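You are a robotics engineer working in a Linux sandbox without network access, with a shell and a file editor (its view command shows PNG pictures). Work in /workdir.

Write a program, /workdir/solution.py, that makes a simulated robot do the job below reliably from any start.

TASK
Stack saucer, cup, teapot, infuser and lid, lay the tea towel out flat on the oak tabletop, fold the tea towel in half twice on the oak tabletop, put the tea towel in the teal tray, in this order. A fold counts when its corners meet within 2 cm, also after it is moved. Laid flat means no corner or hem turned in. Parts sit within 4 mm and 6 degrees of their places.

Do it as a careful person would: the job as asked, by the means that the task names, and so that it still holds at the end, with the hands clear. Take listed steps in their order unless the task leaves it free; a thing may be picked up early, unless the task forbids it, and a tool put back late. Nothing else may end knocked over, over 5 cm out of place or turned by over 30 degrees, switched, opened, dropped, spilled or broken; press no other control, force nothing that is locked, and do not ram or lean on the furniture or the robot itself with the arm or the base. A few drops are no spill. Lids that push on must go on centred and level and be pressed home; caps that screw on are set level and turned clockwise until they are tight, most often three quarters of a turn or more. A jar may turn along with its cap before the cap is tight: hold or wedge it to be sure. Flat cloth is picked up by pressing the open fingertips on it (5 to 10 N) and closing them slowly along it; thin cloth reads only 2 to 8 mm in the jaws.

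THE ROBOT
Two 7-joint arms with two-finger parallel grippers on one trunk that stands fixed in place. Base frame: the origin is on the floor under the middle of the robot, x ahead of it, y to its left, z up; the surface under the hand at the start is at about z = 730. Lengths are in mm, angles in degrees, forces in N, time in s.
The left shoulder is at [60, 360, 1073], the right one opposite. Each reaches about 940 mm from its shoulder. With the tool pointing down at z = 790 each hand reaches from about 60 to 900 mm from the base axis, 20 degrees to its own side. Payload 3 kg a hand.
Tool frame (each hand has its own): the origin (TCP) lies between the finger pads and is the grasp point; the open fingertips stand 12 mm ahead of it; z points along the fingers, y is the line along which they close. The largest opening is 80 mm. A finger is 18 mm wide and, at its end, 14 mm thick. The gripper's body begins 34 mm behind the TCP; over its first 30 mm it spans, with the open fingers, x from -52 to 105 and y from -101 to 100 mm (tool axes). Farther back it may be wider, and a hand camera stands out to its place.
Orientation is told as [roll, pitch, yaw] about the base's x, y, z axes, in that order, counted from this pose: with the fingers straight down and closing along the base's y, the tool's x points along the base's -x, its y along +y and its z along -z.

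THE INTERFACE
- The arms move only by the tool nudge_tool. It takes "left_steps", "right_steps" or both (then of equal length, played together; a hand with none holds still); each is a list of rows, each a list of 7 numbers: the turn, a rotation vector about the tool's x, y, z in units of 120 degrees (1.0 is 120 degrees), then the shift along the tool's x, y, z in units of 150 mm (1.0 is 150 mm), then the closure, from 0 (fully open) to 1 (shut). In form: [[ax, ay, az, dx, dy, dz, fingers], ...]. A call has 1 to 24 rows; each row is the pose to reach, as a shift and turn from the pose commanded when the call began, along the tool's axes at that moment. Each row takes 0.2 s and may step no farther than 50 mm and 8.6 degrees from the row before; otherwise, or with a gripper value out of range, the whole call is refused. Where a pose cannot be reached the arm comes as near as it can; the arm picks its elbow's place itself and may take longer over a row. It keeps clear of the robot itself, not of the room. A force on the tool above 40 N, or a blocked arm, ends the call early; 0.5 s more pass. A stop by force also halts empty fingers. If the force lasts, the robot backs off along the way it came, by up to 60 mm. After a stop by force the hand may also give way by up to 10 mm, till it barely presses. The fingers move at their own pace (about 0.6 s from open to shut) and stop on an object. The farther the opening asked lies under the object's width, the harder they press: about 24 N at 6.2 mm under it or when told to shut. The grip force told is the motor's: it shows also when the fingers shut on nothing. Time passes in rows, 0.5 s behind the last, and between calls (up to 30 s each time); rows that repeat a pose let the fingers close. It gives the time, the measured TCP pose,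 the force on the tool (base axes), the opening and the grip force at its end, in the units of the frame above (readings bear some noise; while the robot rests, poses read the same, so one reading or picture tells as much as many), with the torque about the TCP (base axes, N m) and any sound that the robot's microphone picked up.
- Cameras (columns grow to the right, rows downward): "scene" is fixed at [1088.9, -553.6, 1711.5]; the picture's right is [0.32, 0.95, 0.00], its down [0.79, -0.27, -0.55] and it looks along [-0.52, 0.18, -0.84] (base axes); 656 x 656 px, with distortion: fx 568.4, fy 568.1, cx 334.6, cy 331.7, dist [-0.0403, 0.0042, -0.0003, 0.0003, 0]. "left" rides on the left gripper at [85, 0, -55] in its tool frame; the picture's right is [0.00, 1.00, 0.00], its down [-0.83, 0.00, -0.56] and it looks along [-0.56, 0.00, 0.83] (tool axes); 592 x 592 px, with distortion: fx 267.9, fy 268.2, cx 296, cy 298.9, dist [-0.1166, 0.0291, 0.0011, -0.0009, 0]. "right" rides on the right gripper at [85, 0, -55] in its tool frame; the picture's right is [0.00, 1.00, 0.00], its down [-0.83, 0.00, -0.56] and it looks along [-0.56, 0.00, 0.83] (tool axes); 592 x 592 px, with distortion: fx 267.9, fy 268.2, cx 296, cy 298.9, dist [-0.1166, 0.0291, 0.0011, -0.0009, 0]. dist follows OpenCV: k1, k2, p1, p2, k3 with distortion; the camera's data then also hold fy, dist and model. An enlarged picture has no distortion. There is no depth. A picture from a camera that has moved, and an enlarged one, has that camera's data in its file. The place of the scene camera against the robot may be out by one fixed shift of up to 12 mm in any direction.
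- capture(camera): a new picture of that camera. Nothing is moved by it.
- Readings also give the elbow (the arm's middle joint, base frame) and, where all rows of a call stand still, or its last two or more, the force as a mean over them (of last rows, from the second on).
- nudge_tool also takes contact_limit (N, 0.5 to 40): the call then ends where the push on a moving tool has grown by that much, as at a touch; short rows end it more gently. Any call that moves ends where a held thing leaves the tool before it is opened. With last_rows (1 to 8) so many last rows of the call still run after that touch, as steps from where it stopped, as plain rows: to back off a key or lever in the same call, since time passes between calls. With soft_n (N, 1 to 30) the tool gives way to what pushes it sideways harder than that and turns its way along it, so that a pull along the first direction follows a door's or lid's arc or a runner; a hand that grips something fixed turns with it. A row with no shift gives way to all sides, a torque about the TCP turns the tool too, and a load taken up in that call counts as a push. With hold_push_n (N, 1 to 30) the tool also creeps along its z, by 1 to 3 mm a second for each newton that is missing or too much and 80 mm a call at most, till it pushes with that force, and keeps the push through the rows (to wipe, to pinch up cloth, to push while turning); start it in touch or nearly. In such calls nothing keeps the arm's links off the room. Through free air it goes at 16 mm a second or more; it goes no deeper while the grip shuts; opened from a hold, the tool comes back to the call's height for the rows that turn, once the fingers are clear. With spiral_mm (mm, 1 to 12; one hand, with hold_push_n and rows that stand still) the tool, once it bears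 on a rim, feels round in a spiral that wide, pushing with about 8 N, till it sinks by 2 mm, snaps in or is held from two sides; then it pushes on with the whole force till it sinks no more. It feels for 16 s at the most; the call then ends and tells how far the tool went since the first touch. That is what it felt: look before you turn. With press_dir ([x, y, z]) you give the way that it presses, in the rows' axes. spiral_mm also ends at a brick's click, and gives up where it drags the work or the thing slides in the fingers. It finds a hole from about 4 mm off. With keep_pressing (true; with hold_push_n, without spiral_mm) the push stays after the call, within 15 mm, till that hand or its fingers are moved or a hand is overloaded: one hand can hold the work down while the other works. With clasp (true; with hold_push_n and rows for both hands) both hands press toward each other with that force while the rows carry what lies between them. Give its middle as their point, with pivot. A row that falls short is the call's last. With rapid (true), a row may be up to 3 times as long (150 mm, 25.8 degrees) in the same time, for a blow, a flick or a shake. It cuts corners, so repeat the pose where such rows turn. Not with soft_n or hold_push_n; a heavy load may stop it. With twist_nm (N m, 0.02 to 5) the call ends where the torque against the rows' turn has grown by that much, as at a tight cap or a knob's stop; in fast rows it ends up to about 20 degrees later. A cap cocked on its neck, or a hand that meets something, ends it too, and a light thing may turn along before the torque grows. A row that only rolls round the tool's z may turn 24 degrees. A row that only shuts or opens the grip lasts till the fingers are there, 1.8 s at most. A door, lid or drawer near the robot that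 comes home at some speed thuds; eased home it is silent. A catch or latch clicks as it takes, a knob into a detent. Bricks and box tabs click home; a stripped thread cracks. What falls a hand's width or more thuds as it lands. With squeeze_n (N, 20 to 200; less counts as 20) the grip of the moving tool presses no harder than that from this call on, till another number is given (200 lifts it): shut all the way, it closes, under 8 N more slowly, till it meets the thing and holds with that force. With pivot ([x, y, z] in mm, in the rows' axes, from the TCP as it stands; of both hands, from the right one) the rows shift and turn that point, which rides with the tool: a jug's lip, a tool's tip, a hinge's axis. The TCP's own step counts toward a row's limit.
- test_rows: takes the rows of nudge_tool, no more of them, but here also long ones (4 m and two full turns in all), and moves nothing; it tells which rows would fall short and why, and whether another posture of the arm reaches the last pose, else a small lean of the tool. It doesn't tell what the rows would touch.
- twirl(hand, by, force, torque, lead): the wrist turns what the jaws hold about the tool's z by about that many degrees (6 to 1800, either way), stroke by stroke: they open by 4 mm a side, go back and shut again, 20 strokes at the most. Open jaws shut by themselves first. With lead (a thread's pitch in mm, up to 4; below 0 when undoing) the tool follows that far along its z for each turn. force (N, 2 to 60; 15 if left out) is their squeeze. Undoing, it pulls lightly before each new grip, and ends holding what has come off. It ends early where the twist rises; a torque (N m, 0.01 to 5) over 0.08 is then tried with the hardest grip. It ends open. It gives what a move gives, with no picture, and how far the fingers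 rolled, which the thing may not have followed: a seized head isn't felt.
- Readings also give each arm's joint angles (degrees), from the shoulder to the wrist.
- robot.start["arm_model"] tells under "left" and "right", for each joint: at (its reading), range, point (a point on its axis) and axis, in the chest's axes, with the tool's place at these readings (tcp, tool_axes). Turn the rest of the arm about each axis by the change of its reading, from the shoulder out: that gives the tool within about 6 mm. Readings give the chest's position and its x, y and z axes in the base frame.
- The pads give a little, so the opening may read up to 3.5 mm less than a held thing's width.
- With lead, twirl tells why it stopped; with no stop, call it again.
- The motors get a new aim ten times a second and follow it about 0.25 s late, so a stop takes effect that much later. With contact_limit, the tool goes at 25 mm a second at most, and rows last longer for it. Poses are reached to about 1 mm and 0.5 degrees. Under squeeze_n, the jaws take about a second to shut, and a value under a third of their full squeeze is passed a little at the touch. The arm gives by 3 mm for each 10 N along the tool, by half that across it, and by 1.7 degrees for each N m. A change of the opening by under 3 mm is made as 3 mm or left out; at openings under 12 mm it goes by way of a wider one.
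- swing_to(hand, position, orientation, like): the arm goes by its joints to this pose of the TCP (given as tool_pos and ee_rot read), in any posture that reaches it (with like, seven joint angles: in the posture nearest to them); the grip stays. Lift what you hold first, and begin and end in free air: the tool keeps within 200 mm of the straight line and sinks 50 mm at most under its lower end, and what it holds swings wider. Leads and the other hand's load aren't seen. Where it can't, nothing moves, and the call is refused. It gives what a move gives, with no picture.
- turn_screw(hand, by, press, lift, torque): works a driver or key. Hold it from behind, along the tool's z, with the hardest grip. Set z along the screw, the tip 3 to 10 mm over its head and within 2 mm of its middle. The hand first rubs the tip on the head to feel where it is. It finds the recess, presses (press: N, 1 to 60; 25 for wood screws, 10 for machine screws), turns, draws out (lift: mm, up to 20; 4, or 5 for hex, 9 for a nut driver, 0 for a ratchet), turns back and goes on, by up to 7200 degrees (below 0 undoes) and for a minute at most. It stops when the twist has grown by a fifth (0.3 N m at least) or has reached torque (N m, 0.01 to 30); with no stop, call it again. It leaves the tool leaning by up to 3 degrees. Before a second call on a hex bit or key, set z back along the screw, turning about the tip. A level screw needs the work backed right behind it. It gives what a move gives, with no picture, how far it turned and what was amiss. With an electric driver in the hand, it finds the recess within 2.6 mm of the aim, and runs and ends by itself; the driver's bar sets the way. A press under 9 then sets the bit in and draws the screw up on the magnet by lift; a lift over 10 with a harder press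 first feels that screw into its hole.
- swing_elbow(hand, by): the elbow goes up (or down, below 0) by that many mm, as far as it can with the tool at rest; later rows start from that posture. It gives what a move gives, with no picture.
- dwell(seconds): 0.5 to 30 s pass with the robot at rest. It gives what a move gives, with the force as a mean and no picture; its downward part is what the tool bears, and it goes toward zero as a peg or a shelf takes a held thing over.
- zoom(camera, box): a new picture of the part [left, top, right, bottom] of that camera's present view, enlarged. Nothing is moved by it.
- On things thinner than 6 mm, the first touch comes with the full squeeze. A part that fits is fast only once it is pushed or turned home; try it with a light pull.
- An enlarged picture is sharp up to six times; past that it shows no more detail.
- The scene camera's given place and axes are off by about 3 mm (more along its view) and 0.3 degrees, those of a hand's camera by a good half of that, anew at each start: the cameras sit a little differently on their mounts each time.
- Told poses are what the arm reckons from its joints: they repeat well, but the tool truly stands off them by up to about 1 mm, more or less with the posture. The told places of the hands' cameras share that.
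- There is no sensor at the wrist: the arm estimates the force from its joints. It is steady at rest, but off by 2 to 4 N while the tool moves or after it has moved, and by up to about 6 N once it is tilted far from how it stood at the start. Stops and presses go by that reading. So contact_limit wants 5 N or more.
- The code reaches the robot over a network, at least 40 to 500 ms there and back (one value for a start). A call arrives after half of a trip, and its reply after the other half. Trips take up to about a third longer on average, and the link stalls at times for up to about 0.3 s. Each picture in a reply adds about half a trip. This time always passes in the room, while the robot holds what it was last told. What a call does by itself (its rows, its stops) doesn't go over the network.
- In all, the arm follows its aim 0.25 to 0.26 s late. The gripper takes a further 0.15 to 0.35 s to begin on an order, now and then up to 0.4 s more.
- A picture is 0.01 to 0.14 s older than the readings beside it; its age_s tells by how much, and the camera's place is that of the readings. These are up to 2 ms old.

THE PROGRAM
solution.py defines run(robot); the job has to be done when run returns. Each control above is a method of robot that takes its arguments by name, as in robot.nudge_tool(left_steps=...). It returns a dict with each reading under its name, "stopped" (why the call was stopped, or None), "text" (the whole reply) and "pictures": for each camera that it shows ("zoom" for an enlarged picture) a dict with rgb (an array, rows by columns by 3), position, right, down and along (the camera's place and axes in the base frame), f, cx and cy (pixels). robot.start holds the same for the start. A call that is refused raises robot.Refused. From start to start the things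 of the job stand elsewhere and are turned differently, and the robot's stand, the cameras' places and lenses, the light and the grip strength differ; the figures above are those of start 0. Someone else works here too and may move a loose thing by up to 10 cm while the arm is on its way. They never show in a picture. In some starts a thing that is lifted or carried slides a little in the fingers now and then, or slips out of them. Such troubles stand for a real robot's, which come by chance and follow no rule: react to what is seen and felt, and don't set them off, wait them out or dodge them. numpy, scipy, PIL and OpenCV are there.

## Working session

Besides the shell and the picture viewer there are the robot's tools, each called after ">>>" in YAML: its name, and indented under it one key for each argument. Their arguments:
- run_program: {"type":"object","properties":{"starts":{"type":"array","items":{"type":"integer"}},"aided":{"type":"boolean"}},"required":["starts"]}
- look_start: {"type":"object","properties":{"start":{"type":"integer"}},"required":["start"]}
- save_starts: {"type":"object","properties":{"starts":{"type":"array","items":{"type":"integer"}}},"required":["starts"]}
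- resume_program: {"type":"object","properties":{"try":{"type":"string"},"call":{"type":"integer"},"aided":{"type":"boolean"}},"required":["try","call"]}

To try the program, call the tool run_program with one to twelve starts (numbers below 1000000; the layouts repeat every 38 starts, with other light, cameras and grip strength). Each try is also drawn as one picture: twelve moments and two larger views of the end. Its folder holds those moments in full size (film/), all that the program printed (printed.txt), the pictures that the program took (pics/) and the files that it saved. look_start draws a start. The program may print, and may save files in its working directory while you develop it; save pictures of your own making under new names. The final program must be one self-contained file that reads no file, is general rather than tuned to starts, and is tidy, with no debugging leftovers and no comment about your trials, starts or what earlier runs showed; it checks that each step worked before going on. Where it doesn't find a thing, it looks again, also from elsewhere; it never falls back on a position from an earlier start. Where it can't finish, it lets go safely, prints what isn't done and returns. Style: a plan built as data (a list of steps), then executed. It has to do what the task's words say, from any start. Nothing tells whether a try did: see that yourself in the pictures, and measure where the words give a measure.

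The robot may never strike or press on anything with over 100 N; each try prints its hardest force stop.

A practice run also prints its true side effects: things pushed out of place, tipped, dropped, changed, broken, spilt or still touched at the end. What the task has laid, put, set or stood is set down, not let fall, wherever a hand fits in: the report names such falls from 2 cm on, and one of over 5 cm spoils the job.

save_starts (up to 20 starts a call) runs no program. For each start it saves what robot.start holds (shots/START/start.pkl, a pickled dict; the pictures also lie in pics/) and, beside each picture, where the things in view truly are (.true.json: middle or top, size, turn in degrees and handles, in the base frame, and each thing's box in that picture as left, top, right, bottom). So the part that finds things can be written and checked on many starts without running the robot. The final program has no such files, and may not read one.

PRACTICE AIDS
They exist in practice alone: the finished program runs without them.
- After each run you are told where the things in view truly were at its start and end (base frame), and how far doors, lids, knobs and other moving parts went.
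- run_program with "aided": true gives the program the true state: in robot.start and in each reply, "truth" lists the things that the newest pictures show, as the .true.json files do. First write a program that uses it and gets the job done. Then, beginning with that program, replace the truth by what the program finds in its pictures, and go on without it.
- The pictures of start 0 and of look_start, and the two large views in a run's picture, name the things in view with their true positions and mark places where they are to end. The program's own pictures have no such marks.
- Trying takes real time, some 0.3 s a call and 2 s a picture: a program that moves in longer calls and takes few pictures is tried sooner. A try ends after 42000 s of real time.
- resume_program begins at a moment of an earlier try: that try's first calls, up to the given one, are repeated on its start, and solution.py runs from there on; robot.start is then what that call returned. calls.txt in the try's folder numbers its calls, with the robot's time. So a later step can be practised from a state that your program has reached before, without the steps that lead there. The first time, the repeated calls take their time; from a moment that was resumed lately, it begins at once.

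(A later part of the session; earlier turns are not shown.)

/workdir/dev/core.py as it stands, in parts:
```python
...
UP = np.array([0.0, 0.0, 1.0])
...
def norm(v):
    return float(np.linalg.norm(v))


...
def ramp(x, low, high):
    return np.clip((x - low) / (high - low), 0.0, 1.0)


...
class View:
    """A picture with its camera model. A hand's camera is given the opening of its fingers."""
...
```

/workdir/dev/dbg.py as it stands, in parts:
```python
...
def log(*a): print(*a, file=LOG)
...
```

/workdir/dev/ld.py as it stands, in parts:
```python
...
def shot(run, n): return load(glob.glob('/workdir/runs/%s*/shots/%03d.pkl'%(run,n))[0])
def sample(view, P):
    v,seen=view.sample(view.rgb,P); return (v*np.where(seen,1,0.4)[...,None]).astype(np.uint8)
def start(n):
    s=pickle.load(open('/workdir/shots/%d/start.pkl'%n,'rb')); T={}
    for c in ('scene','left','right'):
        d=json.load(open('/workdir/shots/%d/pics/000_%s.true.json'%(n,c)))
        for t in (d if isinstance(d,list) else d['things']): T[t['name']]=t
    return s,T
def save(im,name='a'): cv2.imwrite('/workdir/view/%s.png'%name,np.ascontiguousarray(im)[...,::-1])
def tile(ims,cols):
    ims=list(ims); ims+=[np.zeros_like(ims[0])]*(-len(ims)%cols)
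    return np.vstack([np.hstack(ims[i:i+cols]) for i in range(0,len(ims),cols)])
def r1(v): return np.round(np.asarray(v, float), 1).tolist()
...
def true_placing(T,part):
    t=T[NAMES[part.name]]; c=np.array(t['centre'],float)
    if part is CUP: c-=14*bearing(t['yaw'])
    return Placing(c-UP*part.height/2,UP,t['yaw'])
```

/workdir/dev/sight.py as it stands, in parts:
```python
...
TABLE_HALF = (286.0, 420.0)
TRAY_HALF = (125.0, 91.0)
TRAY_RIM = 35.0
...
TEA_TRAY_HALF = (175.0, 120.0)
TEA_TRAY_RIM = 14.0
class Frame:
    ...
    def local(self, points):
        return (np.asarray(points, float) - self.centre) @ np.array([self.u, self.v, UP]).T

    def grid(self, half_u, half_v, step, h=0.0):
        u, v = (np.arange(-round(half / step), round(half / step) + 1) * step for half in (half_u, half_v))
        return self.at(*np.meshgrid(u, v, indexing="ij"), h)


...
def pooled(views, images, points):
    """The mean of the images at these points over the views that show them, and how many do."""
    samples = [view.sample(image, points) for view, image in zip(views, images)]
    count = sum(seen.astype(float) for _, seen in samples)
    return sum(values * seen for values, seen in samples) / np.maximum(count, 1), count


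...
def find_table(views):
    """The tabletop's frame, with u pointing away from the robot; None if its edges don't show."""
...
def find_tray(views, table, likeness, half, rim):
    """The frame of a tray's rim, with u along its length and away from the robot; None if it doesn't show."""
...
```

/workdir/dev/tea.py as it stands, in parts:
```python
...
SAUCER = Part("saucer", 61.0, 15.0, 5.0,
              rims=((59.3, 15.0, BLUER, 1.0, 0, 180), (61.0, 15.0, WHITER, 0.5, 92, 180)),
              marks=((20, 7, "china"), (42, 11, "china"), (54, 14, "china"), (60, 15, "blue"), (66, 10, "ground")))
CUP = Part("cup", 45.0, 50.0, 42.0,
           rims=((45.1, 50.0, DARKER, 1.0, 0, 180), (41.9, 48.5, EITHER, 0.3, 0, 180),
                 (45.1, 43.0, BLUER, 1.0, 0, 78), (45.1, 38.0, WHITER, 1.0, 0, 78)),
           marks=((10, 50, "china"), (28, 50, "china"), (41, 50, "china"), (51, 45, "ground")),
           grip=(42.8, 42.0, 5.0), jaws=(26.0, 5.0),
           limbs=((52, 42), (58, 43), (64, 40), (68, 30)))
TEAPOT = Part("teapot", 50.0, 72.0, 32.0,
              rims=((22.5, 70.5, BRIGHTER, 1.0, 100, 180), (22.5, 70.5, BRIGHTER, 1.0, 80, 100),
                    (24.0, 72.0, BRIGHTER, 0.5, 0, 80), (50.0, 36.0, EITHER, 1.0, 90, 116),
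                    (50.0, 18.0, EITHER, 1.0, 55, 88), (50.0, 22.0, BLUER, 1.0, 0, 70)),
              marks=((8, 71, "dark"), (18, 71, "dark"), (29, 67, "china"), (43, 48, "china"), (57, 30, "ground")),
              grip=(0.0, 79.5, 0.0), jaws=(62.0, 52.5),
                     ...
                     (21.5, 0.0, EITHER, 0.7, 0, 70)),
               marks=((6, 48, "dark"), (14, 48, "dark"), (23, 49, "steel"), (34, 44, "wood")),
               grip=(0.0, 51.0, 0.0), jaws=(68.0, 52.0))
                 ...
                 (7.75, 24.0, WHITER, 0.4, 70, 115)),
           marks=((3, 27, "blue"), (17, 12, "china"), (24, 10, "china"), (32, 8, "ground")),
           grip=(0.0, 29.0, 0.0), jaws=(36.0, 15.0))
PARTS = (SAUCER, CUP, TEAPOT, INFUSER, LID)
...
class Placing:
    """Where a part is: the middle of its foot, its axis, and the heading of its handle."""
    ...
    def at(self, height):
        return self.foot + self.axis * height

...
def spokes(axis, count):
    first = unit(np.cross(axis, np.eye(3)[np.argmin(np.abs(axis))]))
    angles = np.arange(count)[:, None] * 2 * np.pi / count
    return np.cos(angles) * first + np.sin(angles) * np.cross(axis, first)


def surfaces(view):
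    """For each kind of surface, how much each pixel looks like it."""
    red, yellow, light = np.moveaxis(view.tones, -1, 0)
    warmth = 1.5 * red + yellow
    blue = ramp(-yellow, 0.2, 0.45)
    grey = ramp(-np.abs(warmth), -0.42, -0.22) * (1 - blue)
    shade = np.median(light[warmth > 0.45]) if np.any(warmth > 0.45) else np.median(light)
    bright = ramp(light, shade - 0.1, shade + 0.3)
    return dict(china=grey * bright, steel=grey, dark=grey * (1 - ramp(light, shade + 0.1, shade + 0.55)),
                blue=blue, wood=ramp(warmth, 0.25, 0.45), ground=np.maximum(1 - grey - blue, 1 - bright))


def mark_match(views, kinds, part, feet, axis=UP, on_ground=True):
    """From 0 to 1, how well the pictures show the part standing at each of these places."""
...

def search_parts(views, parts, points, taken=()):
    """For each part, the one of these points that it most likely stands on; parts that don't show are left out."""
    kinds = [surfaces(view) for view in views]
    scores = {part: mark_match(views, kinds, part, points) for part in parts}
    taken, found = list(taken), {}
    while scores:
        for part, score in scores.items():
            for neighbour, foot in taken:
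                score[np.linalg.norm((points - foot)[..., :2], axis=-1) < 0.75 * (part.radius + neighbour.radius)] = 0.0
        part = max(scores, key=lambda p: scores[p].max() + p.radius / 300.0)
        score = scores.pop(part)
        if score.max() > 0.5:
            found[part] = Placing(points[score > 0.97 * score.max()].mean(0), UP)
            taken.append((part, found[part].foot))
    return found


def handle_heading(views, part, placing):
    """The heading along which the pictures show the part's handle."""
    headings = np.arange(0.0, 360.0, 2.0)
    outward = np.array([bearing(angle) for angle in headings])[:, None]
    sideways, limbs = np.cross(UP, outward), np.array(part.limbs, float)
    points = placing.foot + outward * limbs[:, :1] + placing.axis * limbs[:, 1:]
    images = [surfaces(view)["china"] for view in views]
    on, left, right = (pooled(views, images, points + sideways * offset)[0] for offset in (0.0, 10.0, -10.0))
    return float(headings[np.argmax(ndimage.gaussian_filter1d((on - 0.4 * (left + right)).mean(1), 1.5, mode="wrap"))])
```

```bash
cd /workdir && grep '>' runs/034_start29/log.txt | cut -c1-200; cat dev/mont.py dev/show.py; cat dev/ex.py
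```

```text
   > survey frame[647.4, 78.2] 45.1 frame[804.6, -177.5] 40.5 frame[407.3, 217.5] 47.4 cup[true [471.4, 197.6, 759.0] y138 t0] foot[472.3, 198.3, 733.0] tilt[0.0, 0.0] h138 teapot[true [538.0, 390.0, 
   > plan cup[true [471.4, 197.6, 759.0] y138 t0] (15.91 left 48.00 1.00 0.00 -92.87)
   > measure saucer[true [370.0, 108.0, 741.0] y-42 t0] foot[367.0, 108.6, 738.4] tilt[-0.2, 0.2] h0 0.77 0.98
   > measure saucer[true [370.0, 108.0, 741.0] y-42 t0] foot[370.1, 106.1, 738.2] tilt[-0.1, 0.2] h0 0.68 0.91
   > shift left [-2.0, 0.2, 0.0]
   > measure saucer[true [370.0, 108.0, 741.0] y-42 t0] foot[368.6, 107.3, 738.6] tilt[-0.1, 0.7] h0 0.71 0.90
   > plan cup[true [471.4, 197.6, 759.0] y138 t0] (6.89 left 228.00 -1.00 0.00 -92.87)
   > measure cup[true [471.4, 197.6, 759.0] y138 t0] foot[469.2, 196.0, 737.6] tilt[3.5, 3.4] h138 0.59 0.99
   > plan cup[true [471.4, 197.6, 759.0] y138 t0] (4.98 left 228.00 -1.00 0.00 -92.87)
   > pick cup[true [472.1, 199.3, 761.0] y136 t2] [-0.0, 0.0, 1.0] 
   > over cup[true [369.9, 107.3, 786.0] y44 t5] 
   > down cup[true [370.8, 106.5, 767.0] y43 t5] [0.6, -0.7, -0.3]
   > measure cup[true [371.8, 106.5, 766.0] y43 t4] foot[369.1, 106.3, 743.2] tilt[0.2, 0.5] h45 0.51 1.00
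   > seated cup[true [371.8, 106.5, 766.0] y43 t4] [0.7, -0.8, -0.4] 0.54
   > plan teapot[true [538.0, 390.0, 769.0] y-74 t4] (7.91 left 195.00 1.00 0.00 114.00)
   > measure cup[true [371.8, 106.5, 766.0] y43 t4] foot[369.1, 106.4, 743.1] tilt[0.2, 0.4] h42 0.50 1.00
   > plan teapot[true [538.0, 390.0, 769.0] y-74 t4] (7.91 left 195.00 1.00 0.00 114.00)
   > measure teapot[true [538.0, 390.0, 769.0] y-74 t4] foot[535.3, 387.4, 739.8] tilt[3.5, 3.0] h288 0.60 0.87
   > plan teapot[true [538.0, 390.0, 769.0] y-74 t4] (8.06 left 195.00 1.00 0.00 118.00)
   > pick teapot[true [538.0, 390.0, 769.0] y-74 t4] [0.6, -0.0, 4.4] 
   > over teapot[true [368.0, 108.0, 833.0] y44 t1] 
   > down teapot[true [370.0, 107.0, 819.0] y45 t3] [0.5, -0.0, 4.5]
   > measure teapot[true [370.0, 107.0, 817.0] y44 t0] foot[368.2, 107.9, 789.4] tilt[0.1, 0.0] h402 0.59 0.93
   > seated teapot[true [370.0, 107.0, 817.0] y44 t0] [-0.9, 1.2, 4.3] 0.07
   > plan infuser[true [326.0, 242.0, 758.0] y-42 t0] (33.86 right 60.00 1.00 0.00 0.00)
   > measure teapot[true [370.0, 107.0, 817.0] y44 t0] foot[370.5, 103.7, 786.4] tilt[-0.4, 2.5] h404 0.56 0.96
   > measure teapot[true [370.0, 107.0, 817.0] y44 t0] foot[371.6, 107.5, 783.6] tilt[-0.0, -0.3] h404 0.63 0.95
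   > shift right [-0.5, -0.6, 0.0]
   > measure teapot[true [370.0, 107.0, 817.0] y44 t0] foot[370.5, 107.6, 783.6] tilt[-0.0, -0.3] h404 0.66 0.95
   > plan infuser[true [326.0, 242.0, 758.0] y-42 t0] (24.91 right 150.00 1.00 0.00 0.00)
   > measure infuser[true [326.0, 242.0, 758.0] y-42 t0] foot[326.7, 242.9, 733.9] tilt[0.2, -0.1] h0 0.64 1.00
   > plan infuser[true [326.0, 242.0, 758.0] y-42 t0] (20.24 right 150.00 1.00 0.00 0.00)
   > pick infuser[true [327.0, 243.0, 759.0] y-43 t0] [0.1, -0.0, 0.0] 
   > over infuser[true [370.0, 108.0, 890.0] y-43 t0] 
   > down infuser[true [370.0, 108.0, 839.0] y-43 t0] [-0.4, 0.6, -1.2]
   > measure infuser[true [370.0, 108.0, 837.0] y-43 t0] foot[369.9, 109.0, 812.4] tilt[0.5, 0.1] h0 0.52 1.00
   > seated infuser[true [370.0, 108.0, 837.0] y-43 t0] [-0.3, 1.7, -3.2] 0.47
   > plan lid[true [267.0, 178.0, 748.0] y-42 t0] (13.64 right 345.00 1.00 0.00 0.00)
   > measure infuser[true [370.0, 108.0, 837.0] y-43 t0] foot[369.6, 109.2, 811.9] tilt[0.7, 0.0] h0 0.52 1.00
   > plan lid[true [267.0, 178.0, 748.0] y-42 t0] (13.64 right 345.00 1.00 0.00 0.00)
   > measure lid[true [267.0, 178.0, 748.0] y-42 t0] foot[269.5, 178.2, 733.4] tilt[1.2, -0.3] h0 0.83 0.99
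   > plan lid[true [267.0, 178.0, 748.0] y-42 t0] (8.09 right 345.00 1.00 0.00 0.00)
   > pick lid[true [267.0, 179.0, 749.0] y-42 t0] [0.2, 0.0, 0.1] 
   > over lid[true [367.0, 110.0, 887.0] y-43 t1] 
   > down lid[true [368.0, 110.0, 870.0] y-43 t0] [0.6, 0.3, 0.4]
   > measure lid[true [368.0, 110.0, 869.0] y-43 t0] foot[371.3, 109.0, 852.2] tilt[1.5, 0.4] h0 0.51 1.00
   > seated lid[true [368.0, 110.0, 869.0] y-43 t0] [1.8, -0.1, -1.7] 1.54
import sys
from PIL import Image, ImageDraw
out, cols, size = sys.argv[1], int(sys.argv[2]), int(sys.argv[3]); fs = sys.argv[4:]
rows = (len(fs)+cols-1)//cols
im = Image.new('RGB', (cols*size, rows*size))
for i, f in enumerate(fs):
    p = Image.open(f).convert('RGB'); k = size/max(p.size); p = p.resize((int(p.size[0]*k), int(p.size[1]*k)), Image.LANCZOS)
    ImageDraw.Draw(p).text((3, 3), f.split('/')[-1], fill='red')
    im.paste(p, ((i % cols)*size, (i//cols)*size))
im.save(out)
import sys, glob
from PIL import Image, ImageDraw
run=sys.argv[1]; size=int(sys.argv[2]); crop=tuple(map(int,sys.argv[3].split(','))) if len(sys.argv)>3 else None
fs=sorted(glob.glob('runs/%s*/shots/*.png'%run))[-8:]
cols=min(4,len(fs)); im=Image.new('RGB',(cols*size,((len(fs)+cols-1)//cols)*size))
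for i,f in enumerate(fs):
    p=Image.open(f)
    if p.size[0]>600 and crop: p=p.crop(crop)
    p=p.resize((size,size),Image.LANCZOS); ImageDraw.Draw(p).text((3,3),f[5:8]+' '+f[-7:-4],fill='red')
    im.paste(p,(size*(i%cols),size*(i//cols)))
im.save('view/a.png')
class Table:
    def __init__(s, centre, ang): s.c = at_height(centre, TABLE_Z); s.ang = ang; s.u = bearing(ang); s.v = bearing(ang+90)
    def at(s, u, v, h=0.0): return s.c+s.u*u+s.v*v+UP*h
    def uv(s, p): return np.array([(p-s.c)@s.u, (p-s.c)@s.v, p[2]-TABLE_Z])
def tc(rig, T, label=''):
    C = corners(rig, False); t = truth(rig, 'tea towel')
    log('   >', label, [T.uv(c).astype(int).tolist() for c in C], t['lies_open'], t['top_z'], 'sides', [int(norm(C[i]-C[(i+1) % 4])) for i in range(4)]); return C
def L(hand, p, yaw, gap=None): return (p, leant_for_reach(hand, p, yaw), gap)
def press(rig, hands, n=7):
    rig.play([dict({h: () for h in hands}, rows=3), {h: (None, None, 0) for h in hands}, {h: () for h in hands}], hold_push_n=n)
def pinch(rig, hand, g, yaw, o=30):
    R = tool_axes(yaw)
    if not within_reach(hand, at_height(g, 743), R): log('NOT IN REACH', hand, g, wrist_distance(hand, at_height(g, 743), R))
    rig.move(hand, *rig.route(hand, at_height(g, 830), R, gap=o), (at_height(g, 747), R, o))
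    press(rig, [hand])
def pinch_corner(rig, hand, c, d, s=14, o=30, prefer=None):
    g = c+d*s
    yaw = min([heading(d)-90, heading(d)+90], key=lambda y: abs(wrist_roll(hand, g, y)))
    pinch(rig, hand, g, yaw, o); return yaw
def view_from(rig, hand, target, h=330, lean=-10, yaw=None):
    az = azimuth(hand, target); R = tool_axes(az if yaw is None else yaw, lean)
    p = target-R@CAMERA_ALONG*h-R@CAMERA_AT
    rig.move(hand, *rig.route(hand, p, R, gap=80)); return rig.capture(hand)

def top(rig, T, hand, u, v, h=330, label=''):
    view_from(rig, hand, T.at(u, v), h, 0); return tc(rig, T, label)
def edge_grip(hand, c, e1, e2, o=40, a=10, b=12):
    g = c+e1*(o/2+a)+e2*b
    return g, min([heading(e1)-90, heading(e1)+90], key=lambda y: abs(wrist_roll(hand, g, y)))
def pinch2(rig, gL, yL, gR, yR, oL=40, oR=40):
    RL, RR = tool_axes(yL), tool_axes(yR)
    rig.together(rig.route('left', at_height(gL, 820), RL, gap=oL), rig.route('right', at_height(gR, 820), RR, gap=oR))
    rig.together([(at_height(gL, 748), RL, oL)], [(at_height(gR, 748), RR, oR)], step=30)
    press(rig, HANDS)
def both(rig, T, P, vl, vr, yL, yR, **kw):
    return rig.together([L('left', T.at(u, vl, h), yL) for u, h in P], [L('right', T.at(u, vr, h), yR) for u, h in P], **kw)
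def let_go(rig, hands, z=748, o=40):
    rig.play([{h: (at_height(rig.aim[h][0], z), None, 0) for h in hands}, {h: (None, None, o) for h in hands}, {h: () for h in hands}, {h: (rig.aim[h][0]+UP*100,) for h in hands}])
def zoom_at(rig, hand, p, half=60):
    R = rig.aim[hand][1]; pos = rig.pose(hand)[0]+R@CAMERA_AT
    l = R.T@(p-pos); x = l[1]; y = l@np.array([-0.83, 0, -0.56]); z = l@CAMERA_ALONG
    cx, cy = 296+268*x/z, 299+268*y/z
    return rig.zoom(hand, [cx-half, cy-half, cx+half, cy+half])
def scene_zoom(rig, p, half=55):
    if not hasattr(rig, 'sv'): rig.sv = rig.capture('scene')
    x, y = rig.sv.project(p); return rig.zoom('scene', [x-half, y-half, x+half, y+half])
def variant():
    k = int(open('/workdir/dev/k.txt').read()); open('/workdir/dev/k.txt', 'w').write(str(k+1)); return k
def grab(rig, hand, g, yaw, o, n=8):
    R = tool_axes(yaw)
    rig.move(hand, *rig.route(hand, at_height(g, 820), R, gap=o), (at_height(g, 752), R), step=40)
    rig.play([{hand: (), 'rows': 5}, {hand: (None, None, 0), 'rows': 6}, {hand: (), 'rows': 2}], hold_push_n=n)
    return R
```

```bash
cd /workdir && cat > dev/p12.py <<'E'
exec(open('/workdir/dev/ld.py').read())
ims=[]
for st,ns in ((2,(3,6,8,10,14)),(10,(3,7,9,11,13)),(15,(3,6,8,10,13))):
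    V=[shot('034_start%d'%st,n) for n in ns]; views=[v for v,d in V]; T=V[-1][1]['truth']
    s,_=start(st); sv=[View(p, None if c=='scene' else 80.) for c,p in s['pictures'].items()]
    tb=find_table(views[:2]+[View(s['pictures']['scene'])])
    print(st, r1(tb.centre), tb.angle, find_tray(views,tb,tealness,TRAY_HALF,TRAY_RIM) is not None, find_tray(views,tb,brownness,TEA_TRAY_HALF,TEA_TRAY_RIM) is not None)
    kinds=[surfaces(v) for v in views]
    for p in PARTS:
        tp=true_placing(T,p); print('  ',p.name, r1(tb.local(tp.foot)), [round(float(mark_match([v],[k],p,tp.foot[None])[0]),2) for v,k in zip(views,kinds)], round(float(mark_match(views,kinds,p,tp.foot[None])[0]),2))
    ims+=[cv2.resize(v.rgb,(400,400),interpolation=cv2.INTER_AREA) for v in views[:2]]
save(tile(ims,3))
E
python dev/p12.py
```

```text
2 [647.2, 78.0, 730.0] 45.06085789010423 True True
   saucer [-177.4, 233.0, 3.5] [0.38, 0.62, 0.63, 0.54, 0.39] 0.63
   cup [-43.0, 218.9, 4.0] [0.37, 0.48, 0.61, 0.99, 0.37] 0.72
   teapot [45.5, 308.4, 4.0] [0.37, 0.95, 0.58, 0.76, 0.42] 0.87
   infuser [-107.2, 355.3, 3.5] [0.37, 0.96, 0.41, 0.95, 0.37] 0.97
   lid [-194.2, 356.1, 3.5] [0.37, 0.88, 0.37, 0.37, 0.37] 0.88
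10 [641.9, 151.1, 730.0] 45.059421917281604 True True
   saucer [-175.9, 227.0, 3.5] [0.66, 0.63, 0.59, 0.69, 0.4] 0.7
   cup [-40.1, 212.9, 4.0] [0.88, 0.42, 0.47, 0.97, 0.37] 0.8
   teapot [47.7, 303.2, 4.0] [0.4, 0.94, 0.37, 0.83, 0.42] 0.88
   infuser [-105.0, 350.0, 3.5] [0.37, 0.69, 0.37, 0.87, 0.37] 0.79
   lid [-192.7, 350.1, 3.5] [0.37, 0.96, 0.37, 0.84, 0.37] 0.94
15 [607.7, -52.1, 730.0] 0.03752915461494016 True True
   saucer [-193.5, 218.2, 3.5] [0.54, 0.61, 0.55, 0.62, 0.37] 0.68
   cup [-59.0, 198.1, 4.0] [0.61, 0.69, 0.7, 0.78, 0.37] 0.79
   teapot [132.5, 264.0, 3.0] [0.5, 0.8, 0.43, 0.9, 0.37] 0.87
   infuser [-118.5, 338.2, 3.5] [0.37, 0.84, 0.37, 0.96, 0.37] 0.91
   lid [-205.5, 341.2, 3.5] [0.37, 0.88, 0.37, 0.63, 0.37] 0.87
```

View /workdir/view/a.png

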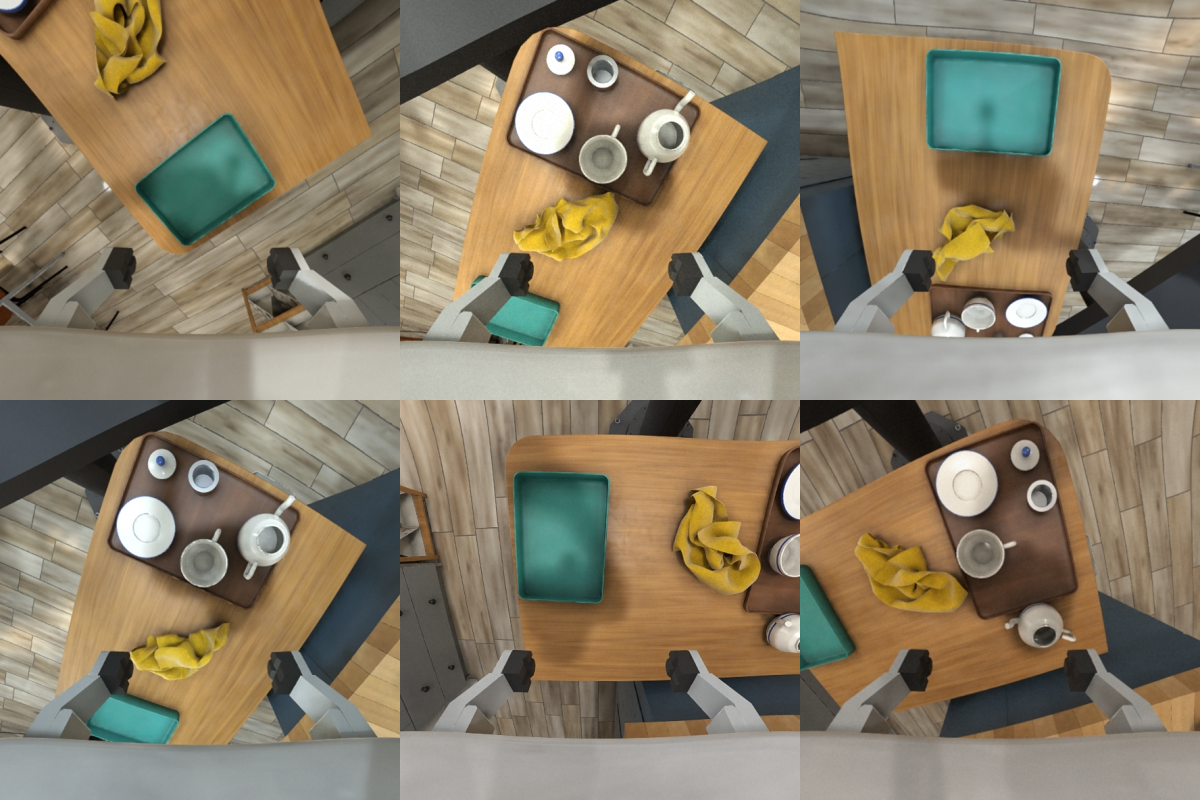

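```bash
cd /workdir && python - <<'E'
s=open('dev/tea.py').read()
s=s.replace('''marks=((20, 7, "china"), (42, 11, "china"), (54, 14, "china"), (60, 15, "blue"), (66, 10, "ground")))''','''marks=((20, 7, "china"), (42, 11, "china"), (54, 14, "china"), (68, 10, "wood")))''')
s=s.replace('''marks=((10, 50, "china"), (28, 50, "china"), (41, 50, "china"), (51, 45, "ground")),''','''marks=((10, 50, "grey"), (28, 50, "grey"), (40, 50, "grey"), (52, 45, "wood")),''')
s=s.replace('''(43, 48, "china"), (57, 30, "ground"))''','''(43, 48, "grey"), (57, 30, "wood"))''')
s=s.replace('(23, 49, "steel")','(23, 49, "grey")').replace('(32, 8, "ground")','(33, 8, "wood")')
s=s.replace('''    return dict(china=grey * bright, steel=grey, dark=grey * (1 - ramp(light, shade + 0.1, shade + 0.55)),
                blue=blue, wood=ramp(warmth, 0.25, 0.45), ground=np.maximum(1 - grey - blue, 1 - bright))''','''    return dict(china=grey * bright, grey=grey, dark=grey * (1 - ramp(light, shade + 0.1, shade + 0.55)),
                blue=blue, wood=ramp(warmth, 0.25, 0.45))''')
a=s.index('def search_parts'); b=s.index('def handle_heading')
s=s[:a]+'''def likely_places(views, kinds, part, table):
    """The few places on the table where the pictures look most like the part, each with its match."""
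    feet = table.grid(TABLE_HALF[0] - part.radius / 2, TABLE_HALF[1] - part.radius / 2, 4.0, 3.0).reshape(-1, 3)
    _, height, kind = part.marks[1]
    feet = feet[pooled(views, [images[kind] for images in kinds], feet + (part.marks[1][0], 0, height))[0] > 0.3]
    match = mark_match(views, kinds, part, feet) if len(feet) else np.zeros(1)
    places = []
    while len(places) < 4 and match.max() > 0.55:
        near = np.linalg.norm(feet - feet[np.argmax(match)], axis=-1) < part.radius
        places.append((match.max(), feet[near & (match > 0.97 * match.max())].mean(0)))
        match[near] = 0.0
    return places


def search_parts(views, parts, table, taken=()):
    """The likeliest placings of these parts that keep clear of each other; parts that don't show are left out."""
    kinds = [surfaces(view) for view in views]
    best, found = 0.0, {}
    for choice in product(*[likely_places(views, kinds, part, table) + [None] for part in parts]):
        chosen = {part: place for part, place in zip(parts, choice) if place}
        feet = [(part, foot) for part, (_, foot) in chosen.items()]
        worth = sum((match - 0.55) * part.radius for part, (match, _) in chosen.items())
        if worth > best and all(norm((p - q)[:2]) > 0.8 * (a.radius + b.radius)
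                                for i, (a, p) in enumerate(feet) for b, q in [*feet[:i], *taken]):
            best, found = worth, {part: Placing(foot, UP) for part, foot in feet}
    return found


'''+s[b:]
open('dev/tea.py','w').write(s)
E
cat > dev/p12.py <<'E'
exec(open('/workdir/dev/ld.py').read())
import re
for st in (0,1,2,10,15,26,29,32):
    L=open('/workdir/runs/034_start%d/log.txt'%st).read().split('> survey')[0]
    ns=[int(x) for x in re.findall(r'#(\d+) capture',L)]
    V=[shot('034_start%d'%st,n) for n in ns]; views=[v for v,d in V]; T=shot('034_start%d'%st,ns[-1])[1]['truth']
    s,_=start(st)
    tb=find_table(views[:2]+[View(s['pictures']['scene'])])
    for vs in (views[1:2],views[:2],views):
        t=time.time(); F=search_parts(vs,PARTS,tb); kinds=[surfaces(v) for v in vs]
        print(st,len(vs),'%.1fs'%(time.time()-t),[ (p.name[:3], int(norm((F[p].foot-true_placing(T,p).foot)[:2])) if p in F else None, [round(float(m),2) for m,_ in likely_places(vs,kinds,p,tb)]) for p in PARTS])
E
python dev/p12.py
```

```text
0 1 0.2s [('sau', 3, [0.98, 0.75, 0.72, 0.57]), ('cup', 3, [0.91, 0.91, 0.83, 0.78]), ('tea', 4, [0.9, 0.6, 0.58, 0.57]), ('inf', 7, [0.91, 0.78, 0.74, 0.74]), ('lid', 0, [0.93])]
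0 2 0.5s [('sau', 3, [0.98, 0.68, 0.63, 0.57]), ('cup', 2, [0.92, 0.91, 0.83, 0.78]), ('tea', 4, [0.9, 0.6, 0.6, 0.59]), ('inf', 7, [0.91, 0.84, 0.78, 0.78]), ('lid', 0, [0.93])]
0 3 1.0s [('sau', 3, [0.99, 0.69, 0.61, 0.55]), ('cup', 3, [0.93, 0.89, 0.82, 0.73]), ('tea', 5, [0.9, 0.61, 0.61, 0.6]), ('inf', 4, [0.89, 0.77, 0.76, 0.76]), ('lid', 1, [0.9])]
1 1 0.2s [('sau', 4, [1.0, 0.66, 0.63]), ('cup', 3, [0.98, 0.91, 0.84, 0.8]), ('tea', 4, [0.92, 0.91, 0.6, 0.56]), ('inf', 5, [0.89, 0.8, 0.8, 0.79]), ('lid', 3, [0.93])]
1 2 0.5s [('sau', 4, [1.0, 0.69, 0.58]), ('cup', 2, [0.97, 0.88, 0.84, 0.77]), ('tea', 4, [0.91, 0.91, 0.6]), ('inf', 5, [0.89, 0.82, 0.81, 0.8]), ('lid', 3, [0.93])]
1 2 0.6s [('sau', 4, [1.0, 0.69, 0.58]), ('cup', 2, [0.97, 0.88, 0.84, 0.77]), ('tea', 4, [0.91, 0.91, 0.6]), ('inf', 5, [0.89, 0.82, 0.81, 0.8]), ('lid', 3, [0.93])]
2 1 0.2s [('sau', 4, [0.98, 0.74, 0.56]), ('cup', 0, [0.99, 0.93, 0.84, 0.77]), ('tea', 2, [0.96, 0.83, 0.59]), ('inf', 3, [0.98, 0.82, 0.82, 0.81]), ('lid', 4, [0.89])]
2 2 0.4s [('sau', 4, [0.98, 0.74, 0.56]), ('cup', 0, [0.99, 0.93, 0.84, 0.77]), ('tea', 2, [0.96, 0.83, 0.59]), ('inf', 3, [0.98, 0.82, 0.82, 0.81]), ('lid', 4, [0.89])]
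2 5 1.4s [('sau', 4, [0.97, 0.7, 0.58, 0.56]), ('cup', 1, [0.98, 0.91, 0.82, 0.79]), ('tea', 2, [0.87, 0.79]), ('inf', 3, [0.98, 0.75, 0.74, 0.72]), ('lid', 4, [0.89])]
10 1 0.2s [('sau', 4, [0.91, 0.74]), ('cup', 2, [0.98, 0.85, 0.83, 0.81]), ('tea', 1, [0.89, 0.82, 0.68, 0.64]), ('inf', 7, [0.83, 0.82, 0.81, 0.81]), ('lid', 2, [0.87])]
10 2 0.6s [('sau', 1, [0.93, 0.7]), ('cup', 2, [0.93, 0.82, 0.81, 0.79]), ('tea', 1, [0.87, 0.79, 0.68, 0.65]), ('inf', 7, [0.83, 0.81, 0.8, 0.79]), ('lid', 2, [0.87])]
10 5 1.6s [('sau', 3, [0.92, 0.71, 0.58]), ('cup', 2, [0.93, 0.83, 0.78, 0.76]), ('tea', 3, [0.82, 0.73, 0.67, 0.65]), ('inf', 5, [0.85, 0.79, 0.78, 0.78]), ('lid', 3, [0.86])]
15 1 0.3s [('sau', 4, [1.0, 0.67, 0.63]), ('cup', 3, [0.98, 0.91, 0.85, 0.8]), ('tea', 4, [0.91, 0.9, 0.6, 0.56]), ('inf', 5, [0.9, 0.81, 0.79, 0.79]), ('lid', 2, [0.93])]
15 2 0.5s [('sau', 4, [1.0, 0.69, 0.58]), ('cup', 3, [0.97, 0.88, 0.85, 0.77]), ('tea', 4, [0.91, 0.91, 0.6]), ('inf', 5, [0.9, 0.82, 0.8, 0.79]), ('lid', 2, [0.93])]
15 5 1.3s [('sau', 4, [1.0, 0.71, 0.61, 0.56]), ('cup', 2, [0.97, 0.91, 0.84, 0.76]), ('tea', 4, [0.92, 0.87, 0.59]), ('inf', 4, [0.95, 0.76, 0.75, 0.74]), ('lid', 2, [0.93])]
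26 1 0.2s [('sau', 4, [1.0, 0.59, 0.56]), ('cup', 618, [0.84, 0.8, 0.8, 0.74]), ('tea', 129, [0.74, 0.63, 0.62, 0.58]), ('inf', 4, [0.92, 0.81, 0.8, 0.79]), ('lid', 3, [0.84])]
26 2 0.5s [('sau', 3, [1.0, 0.56]), ('cup', 634, [0.84, 0.81, 0.78, 0.74]), ('tea', 129, [0.75, 0.63, 0.61]), ('inf', 4, [0.92, 0.85, 0.8, 0.76]), ('lid', 3, [0.84])]
26 4 1.0s [('sau', 4, [0.99, 0.64, 0.61]), ('cup', 5, [0.89, 0.83, 0.81, 0.78]), ('tea', 5, [0.68, 0.61, 0.56]), ('inf', 3, [0.96, 0.78, 0.78, 0.76]), ('lid', 3, [0.84])]
29 1 0.2s [('sau', 1, [0.98, 0.82, 0.82, 0.6]), ('cup', 1, [0.98, 0.92, 0.83, 0.77]), ('tea', 1, [0.94, 0.55]), ('inf', 1, [1.0, 0.81, 0.78, 0.74]), ('lid', 2, [0.84])]
29 2 0.4s [('sau', 0, [0.98, 0.82, 0.71, 0.58]), ('cup', 1, [0.96, 0.92, 0.85, 0.78]), ('tea', 1, [0.94, 0.55]), ('inf', 1, [1.0, 0.81, 0.81, 0.78]), ('lid', 2, [0.84])]
29 2 0.4s [('sau', 0, [0.98, 0.82, 0.71, 0.58]), ('cup', 1, [0.96, 0.92, 0.85, 0.78]), ('tea', 1, [0.94, 0.55]), ('inf', 1, [1.0, 0.81, 0.81, 0.78]), ('lid', 2, [0.84])]
32 1 0.2s [('sau', 5, [1.0, 0.82, 0.68, 0.58]), ('cup', 5, [1.0, 0.9, 0.85, 0.75]), ('tea', 4, [0.93, 0.56, 0.55]), ('inf', 3, [0.92, 0.74, 0.73, 0.67]), ('lid', 4, [0.95])]
32 2 0.4s [('sau', 5, [1.0, 0.68, 0.65]), ('cup', 4, [0.98, 0.9, 0.85, 0.75]), ('tea', 4, [0.93, 0.58, 0.56, 0.55]), ('inf', 3, [0.92, 0.83, 0.74, 0.74]), ('lid', 4, [0.95])]
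32 2 0.4s [('sau', 5, [1.0, 0.68, 0.65]), ('cup', 4, [0.98, 0.9, 0.85, 0.75]), ('tea', 4, [0.93, 0.58, 0.56, 0.55]), ('inf', 3, [0.92, 0.83, 0.74, 0.74]), ('lid', 4, [0.95])]
```

```bash
cd /workdir && grep capture runs/034_start26/log.txt | head -4; python dev/mont.py view/a.png 4 330 $(ls runs/034_start26/shots/*.png | head -4)
```

```text
#3 capture right real=3 
#6 capture left real=3 
#8 capture left real=3 
#10 capture left real=3 
```

View /workdir/view/a.png

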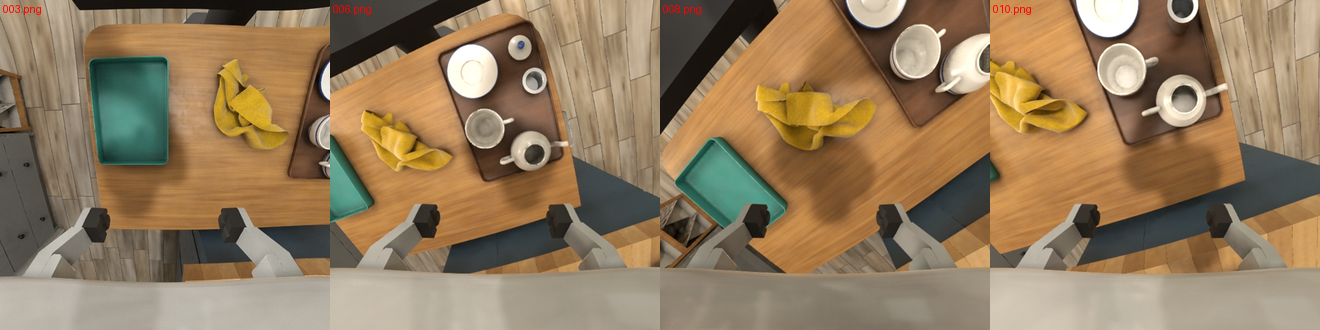

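```bash
cd /workdir && cat > dev/p13.py <<'E'
exec(open('/workdir/dev/ld.py').read())
import re
R=[]
for st in (0,1,2,10,15,26,29,32):
    L=open('/workdir/runs/034_start%d/log.txt'%st).read().split('> survey')[0]
    ns=[int(x) for x in re.findall(r'#(\d+) capture',L)]
    V=[shot('034_start%d'%st,n) for n in ns]; views=[v for v,d in V]; T=V[-1][1]['truth']
    s,_=start(st); sc=View(s['pictures']['scene'])
    tb=find_table(views[:2]+[sc])
    for v,c in [(v,d['camera']) for v,d in V[:3]]+[(sc,'scene')]:
        val,seen=v.sample(v.tones,tb.grid(250,150,8.)); val=val[seen]
        oak=np.median(val[(val[:,1]<0.68)&(val[:,1]>0.15)],0); tw=np.median(val[val[:,1]>0.75],0)
        out=[]
        for p,r,h in ((SAUCER,40,11),(CUP,28,50),(TEAPOT,40,50)):
            x,seen=v.sample(v.tones,true_placing(T,p).at(h)+spokes(UP,16)*r); out.append(np.round(np.median(x[seen],0)-oak,2).tolist() if seen.sum()>8 else None)
        print(st,c,np.round(oak,2),np.round(tw-oak,2),*out)
E
python dev/p13.py 2>/dev/null | sed 's/0000[0-9]*//g; s/9999[0-9]*//g'
```

```text
0 right [0.31 0.43 4.76] [-0.07  0.72 -0.18] None None None
0 right [0.3  0.42 4.85] [-0.06  0.72 -0.13] [-0.27, -0.4, 0.62] [-0.27, -0.38, 0.43] [-0.23, -0.36, 0.4]
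0 right [0.31 0.42 4.86] [-0.05  0.73 -0.22] [-0.31, -0.4, 0.68] [-0.27, -0.37, 0.2] None
0 scene [0.07 0.24 4.9 ] [-0.03  0.83 -0.2 ] [-0.21, -0.25, 0.6] [-0.23, -0.31, 0.31] [-0.23, -0.31, 0.34]
1 right [0.3  0.46 4.79] [-0.07  0.7  -0.14] None None None
1 left [0.33 0.49 4.69] [-0.06  0.83 -0.21] [-0.28, -0.41, 0.73] [-0.25, -0.37, 0.11] [-0.23, -0.37, 0.3]
1 scene [0.27 0.43 4.77] [-0.05  0.77 -0.25] [-0.15, -0.25, -0.01] [-0.25, -0.41, 0.61] [-0.23, -0.37, -0.33]
2 right [0.26 0.44 4.84] [-0.04  0.77 -0.28] None None None
2 left [0.26 0.5  5.  ] [-0.06  0.68 -0.23] [-0.25, -0.5, 0.55] [-0.25, -0.36, 0.01] [-0.25, -0.4, 0.43]
2 left [0.26 0.49 4.8 ] [-0.05  0.73 -0.28] [-0.28, -0.44, 0.70] [-0.25, -0.36, 0.10] [-0.25, -0.37, 0.3]
2 scene [0.25 0.42 4.94] [-0.    0.79 -0.47] [-0.25, -0.4, 0.61] [-0.23, -0.28, 0.20] [-0.20, -0.28, 0.05]
10 right [0.25 0.41 4.83] [-0.07  0.74 -0.05] [-0.25, -0.40, 0.70] [-0.25, -0.37, 0.46] None
10 left [0.21 0.42 4.91] [-0.05  0.74 -0.22] [-0.25, -0.41, 0.6] [-0.23, -0.34, -0.01] [-0.23, -0.37, 0.4]
10 left [0.23 0.41 4.78] [-0.06  0.82 -0.23] None None None
10 scene [0.24 0.39 4.74] [ 0.04  0.75 -0.69] [-0.23, -0.37, 0.56] [-0.21, -0.31, 0.21] [-0.20, -0.33, 0.27]
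15 right [0.3  0.46 4.79] [-0.07  0.68 -0.13] None None None
15 left [0.33 0.49 4.7 ] [-0.06  0.85 -0.21] [-0.28, -0.41, 0.72] [-0.25, -0.37, 0.10] [-0.23, -0.37, 0.28]
15 left [0.34 0.5  4.63] [-0.08  0.81 -0.07] None None None
15 scene [0.3  0.44 4.9 ] [-0.03  0.77 -0.35] [-0.3, -0.40, 0.64] [-0.25, -0.34, 0.36] [-0.23, -0.34, 0.25]
26 right [0.3  0.49 4.82] [-0.07  0.76 -0.09] None None None
26 left [0.32 0.5  4.88] [-0.05  0.75 -0.2 ] [-0.31, -0.43, 0.64] [-0.23, -0.34, 0.07] [-0.21, -0.34, 0.20]
26 left [0.36 0.54 4.73] [-0.08  0.79 -0.13] None [-0.28, -0.40, 0.52] [-0.28, -0.41, 0.66]
26 scene [0.29 0.45 4.96] [ 0.01  0.78 -0.51] [-0.28, -0.4, 0.56] [-0.21, -0.31, 0.14] [-0.21, -0.3, 0.12]
29 right [0.29 0.49 4.72] [-0.06  0.62 -0.31] None [-0.25, -0.4, 0.46] None
29 right [0.28 0.45 4.81] [-0.04  0.83 -0.23] [-0.25, -0.41, 0.68] [-0.23, -0.36, 0.37] [-0.23, -0.37, 0.44]
29 scene [0.23 0.43 4.97] [-0.03  0.65 -0.27] [-0.23, -0.43, 0.58] [-0.23, -0.34, 0.21] [-0.21, -0.34, 0.14]
32 right [0.3  0.48 4.86] [-0.07  0.6  -0.08] None None None
32 right [0.31 0.5  4.85] [-0.07  0.82 -0.11] [-0.27, -0.43, 0.56] [-0.27, -0.41, 0.47] [-0.25, -0.40, 0.40]
32 scene [0.26 0.41 4.94] [-0.04  0.7  -0.23] [-0.25, -0.38, 0.62] [-0.23, -0.34, 0.34] [-0.23, -0.34, 0.36]
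```

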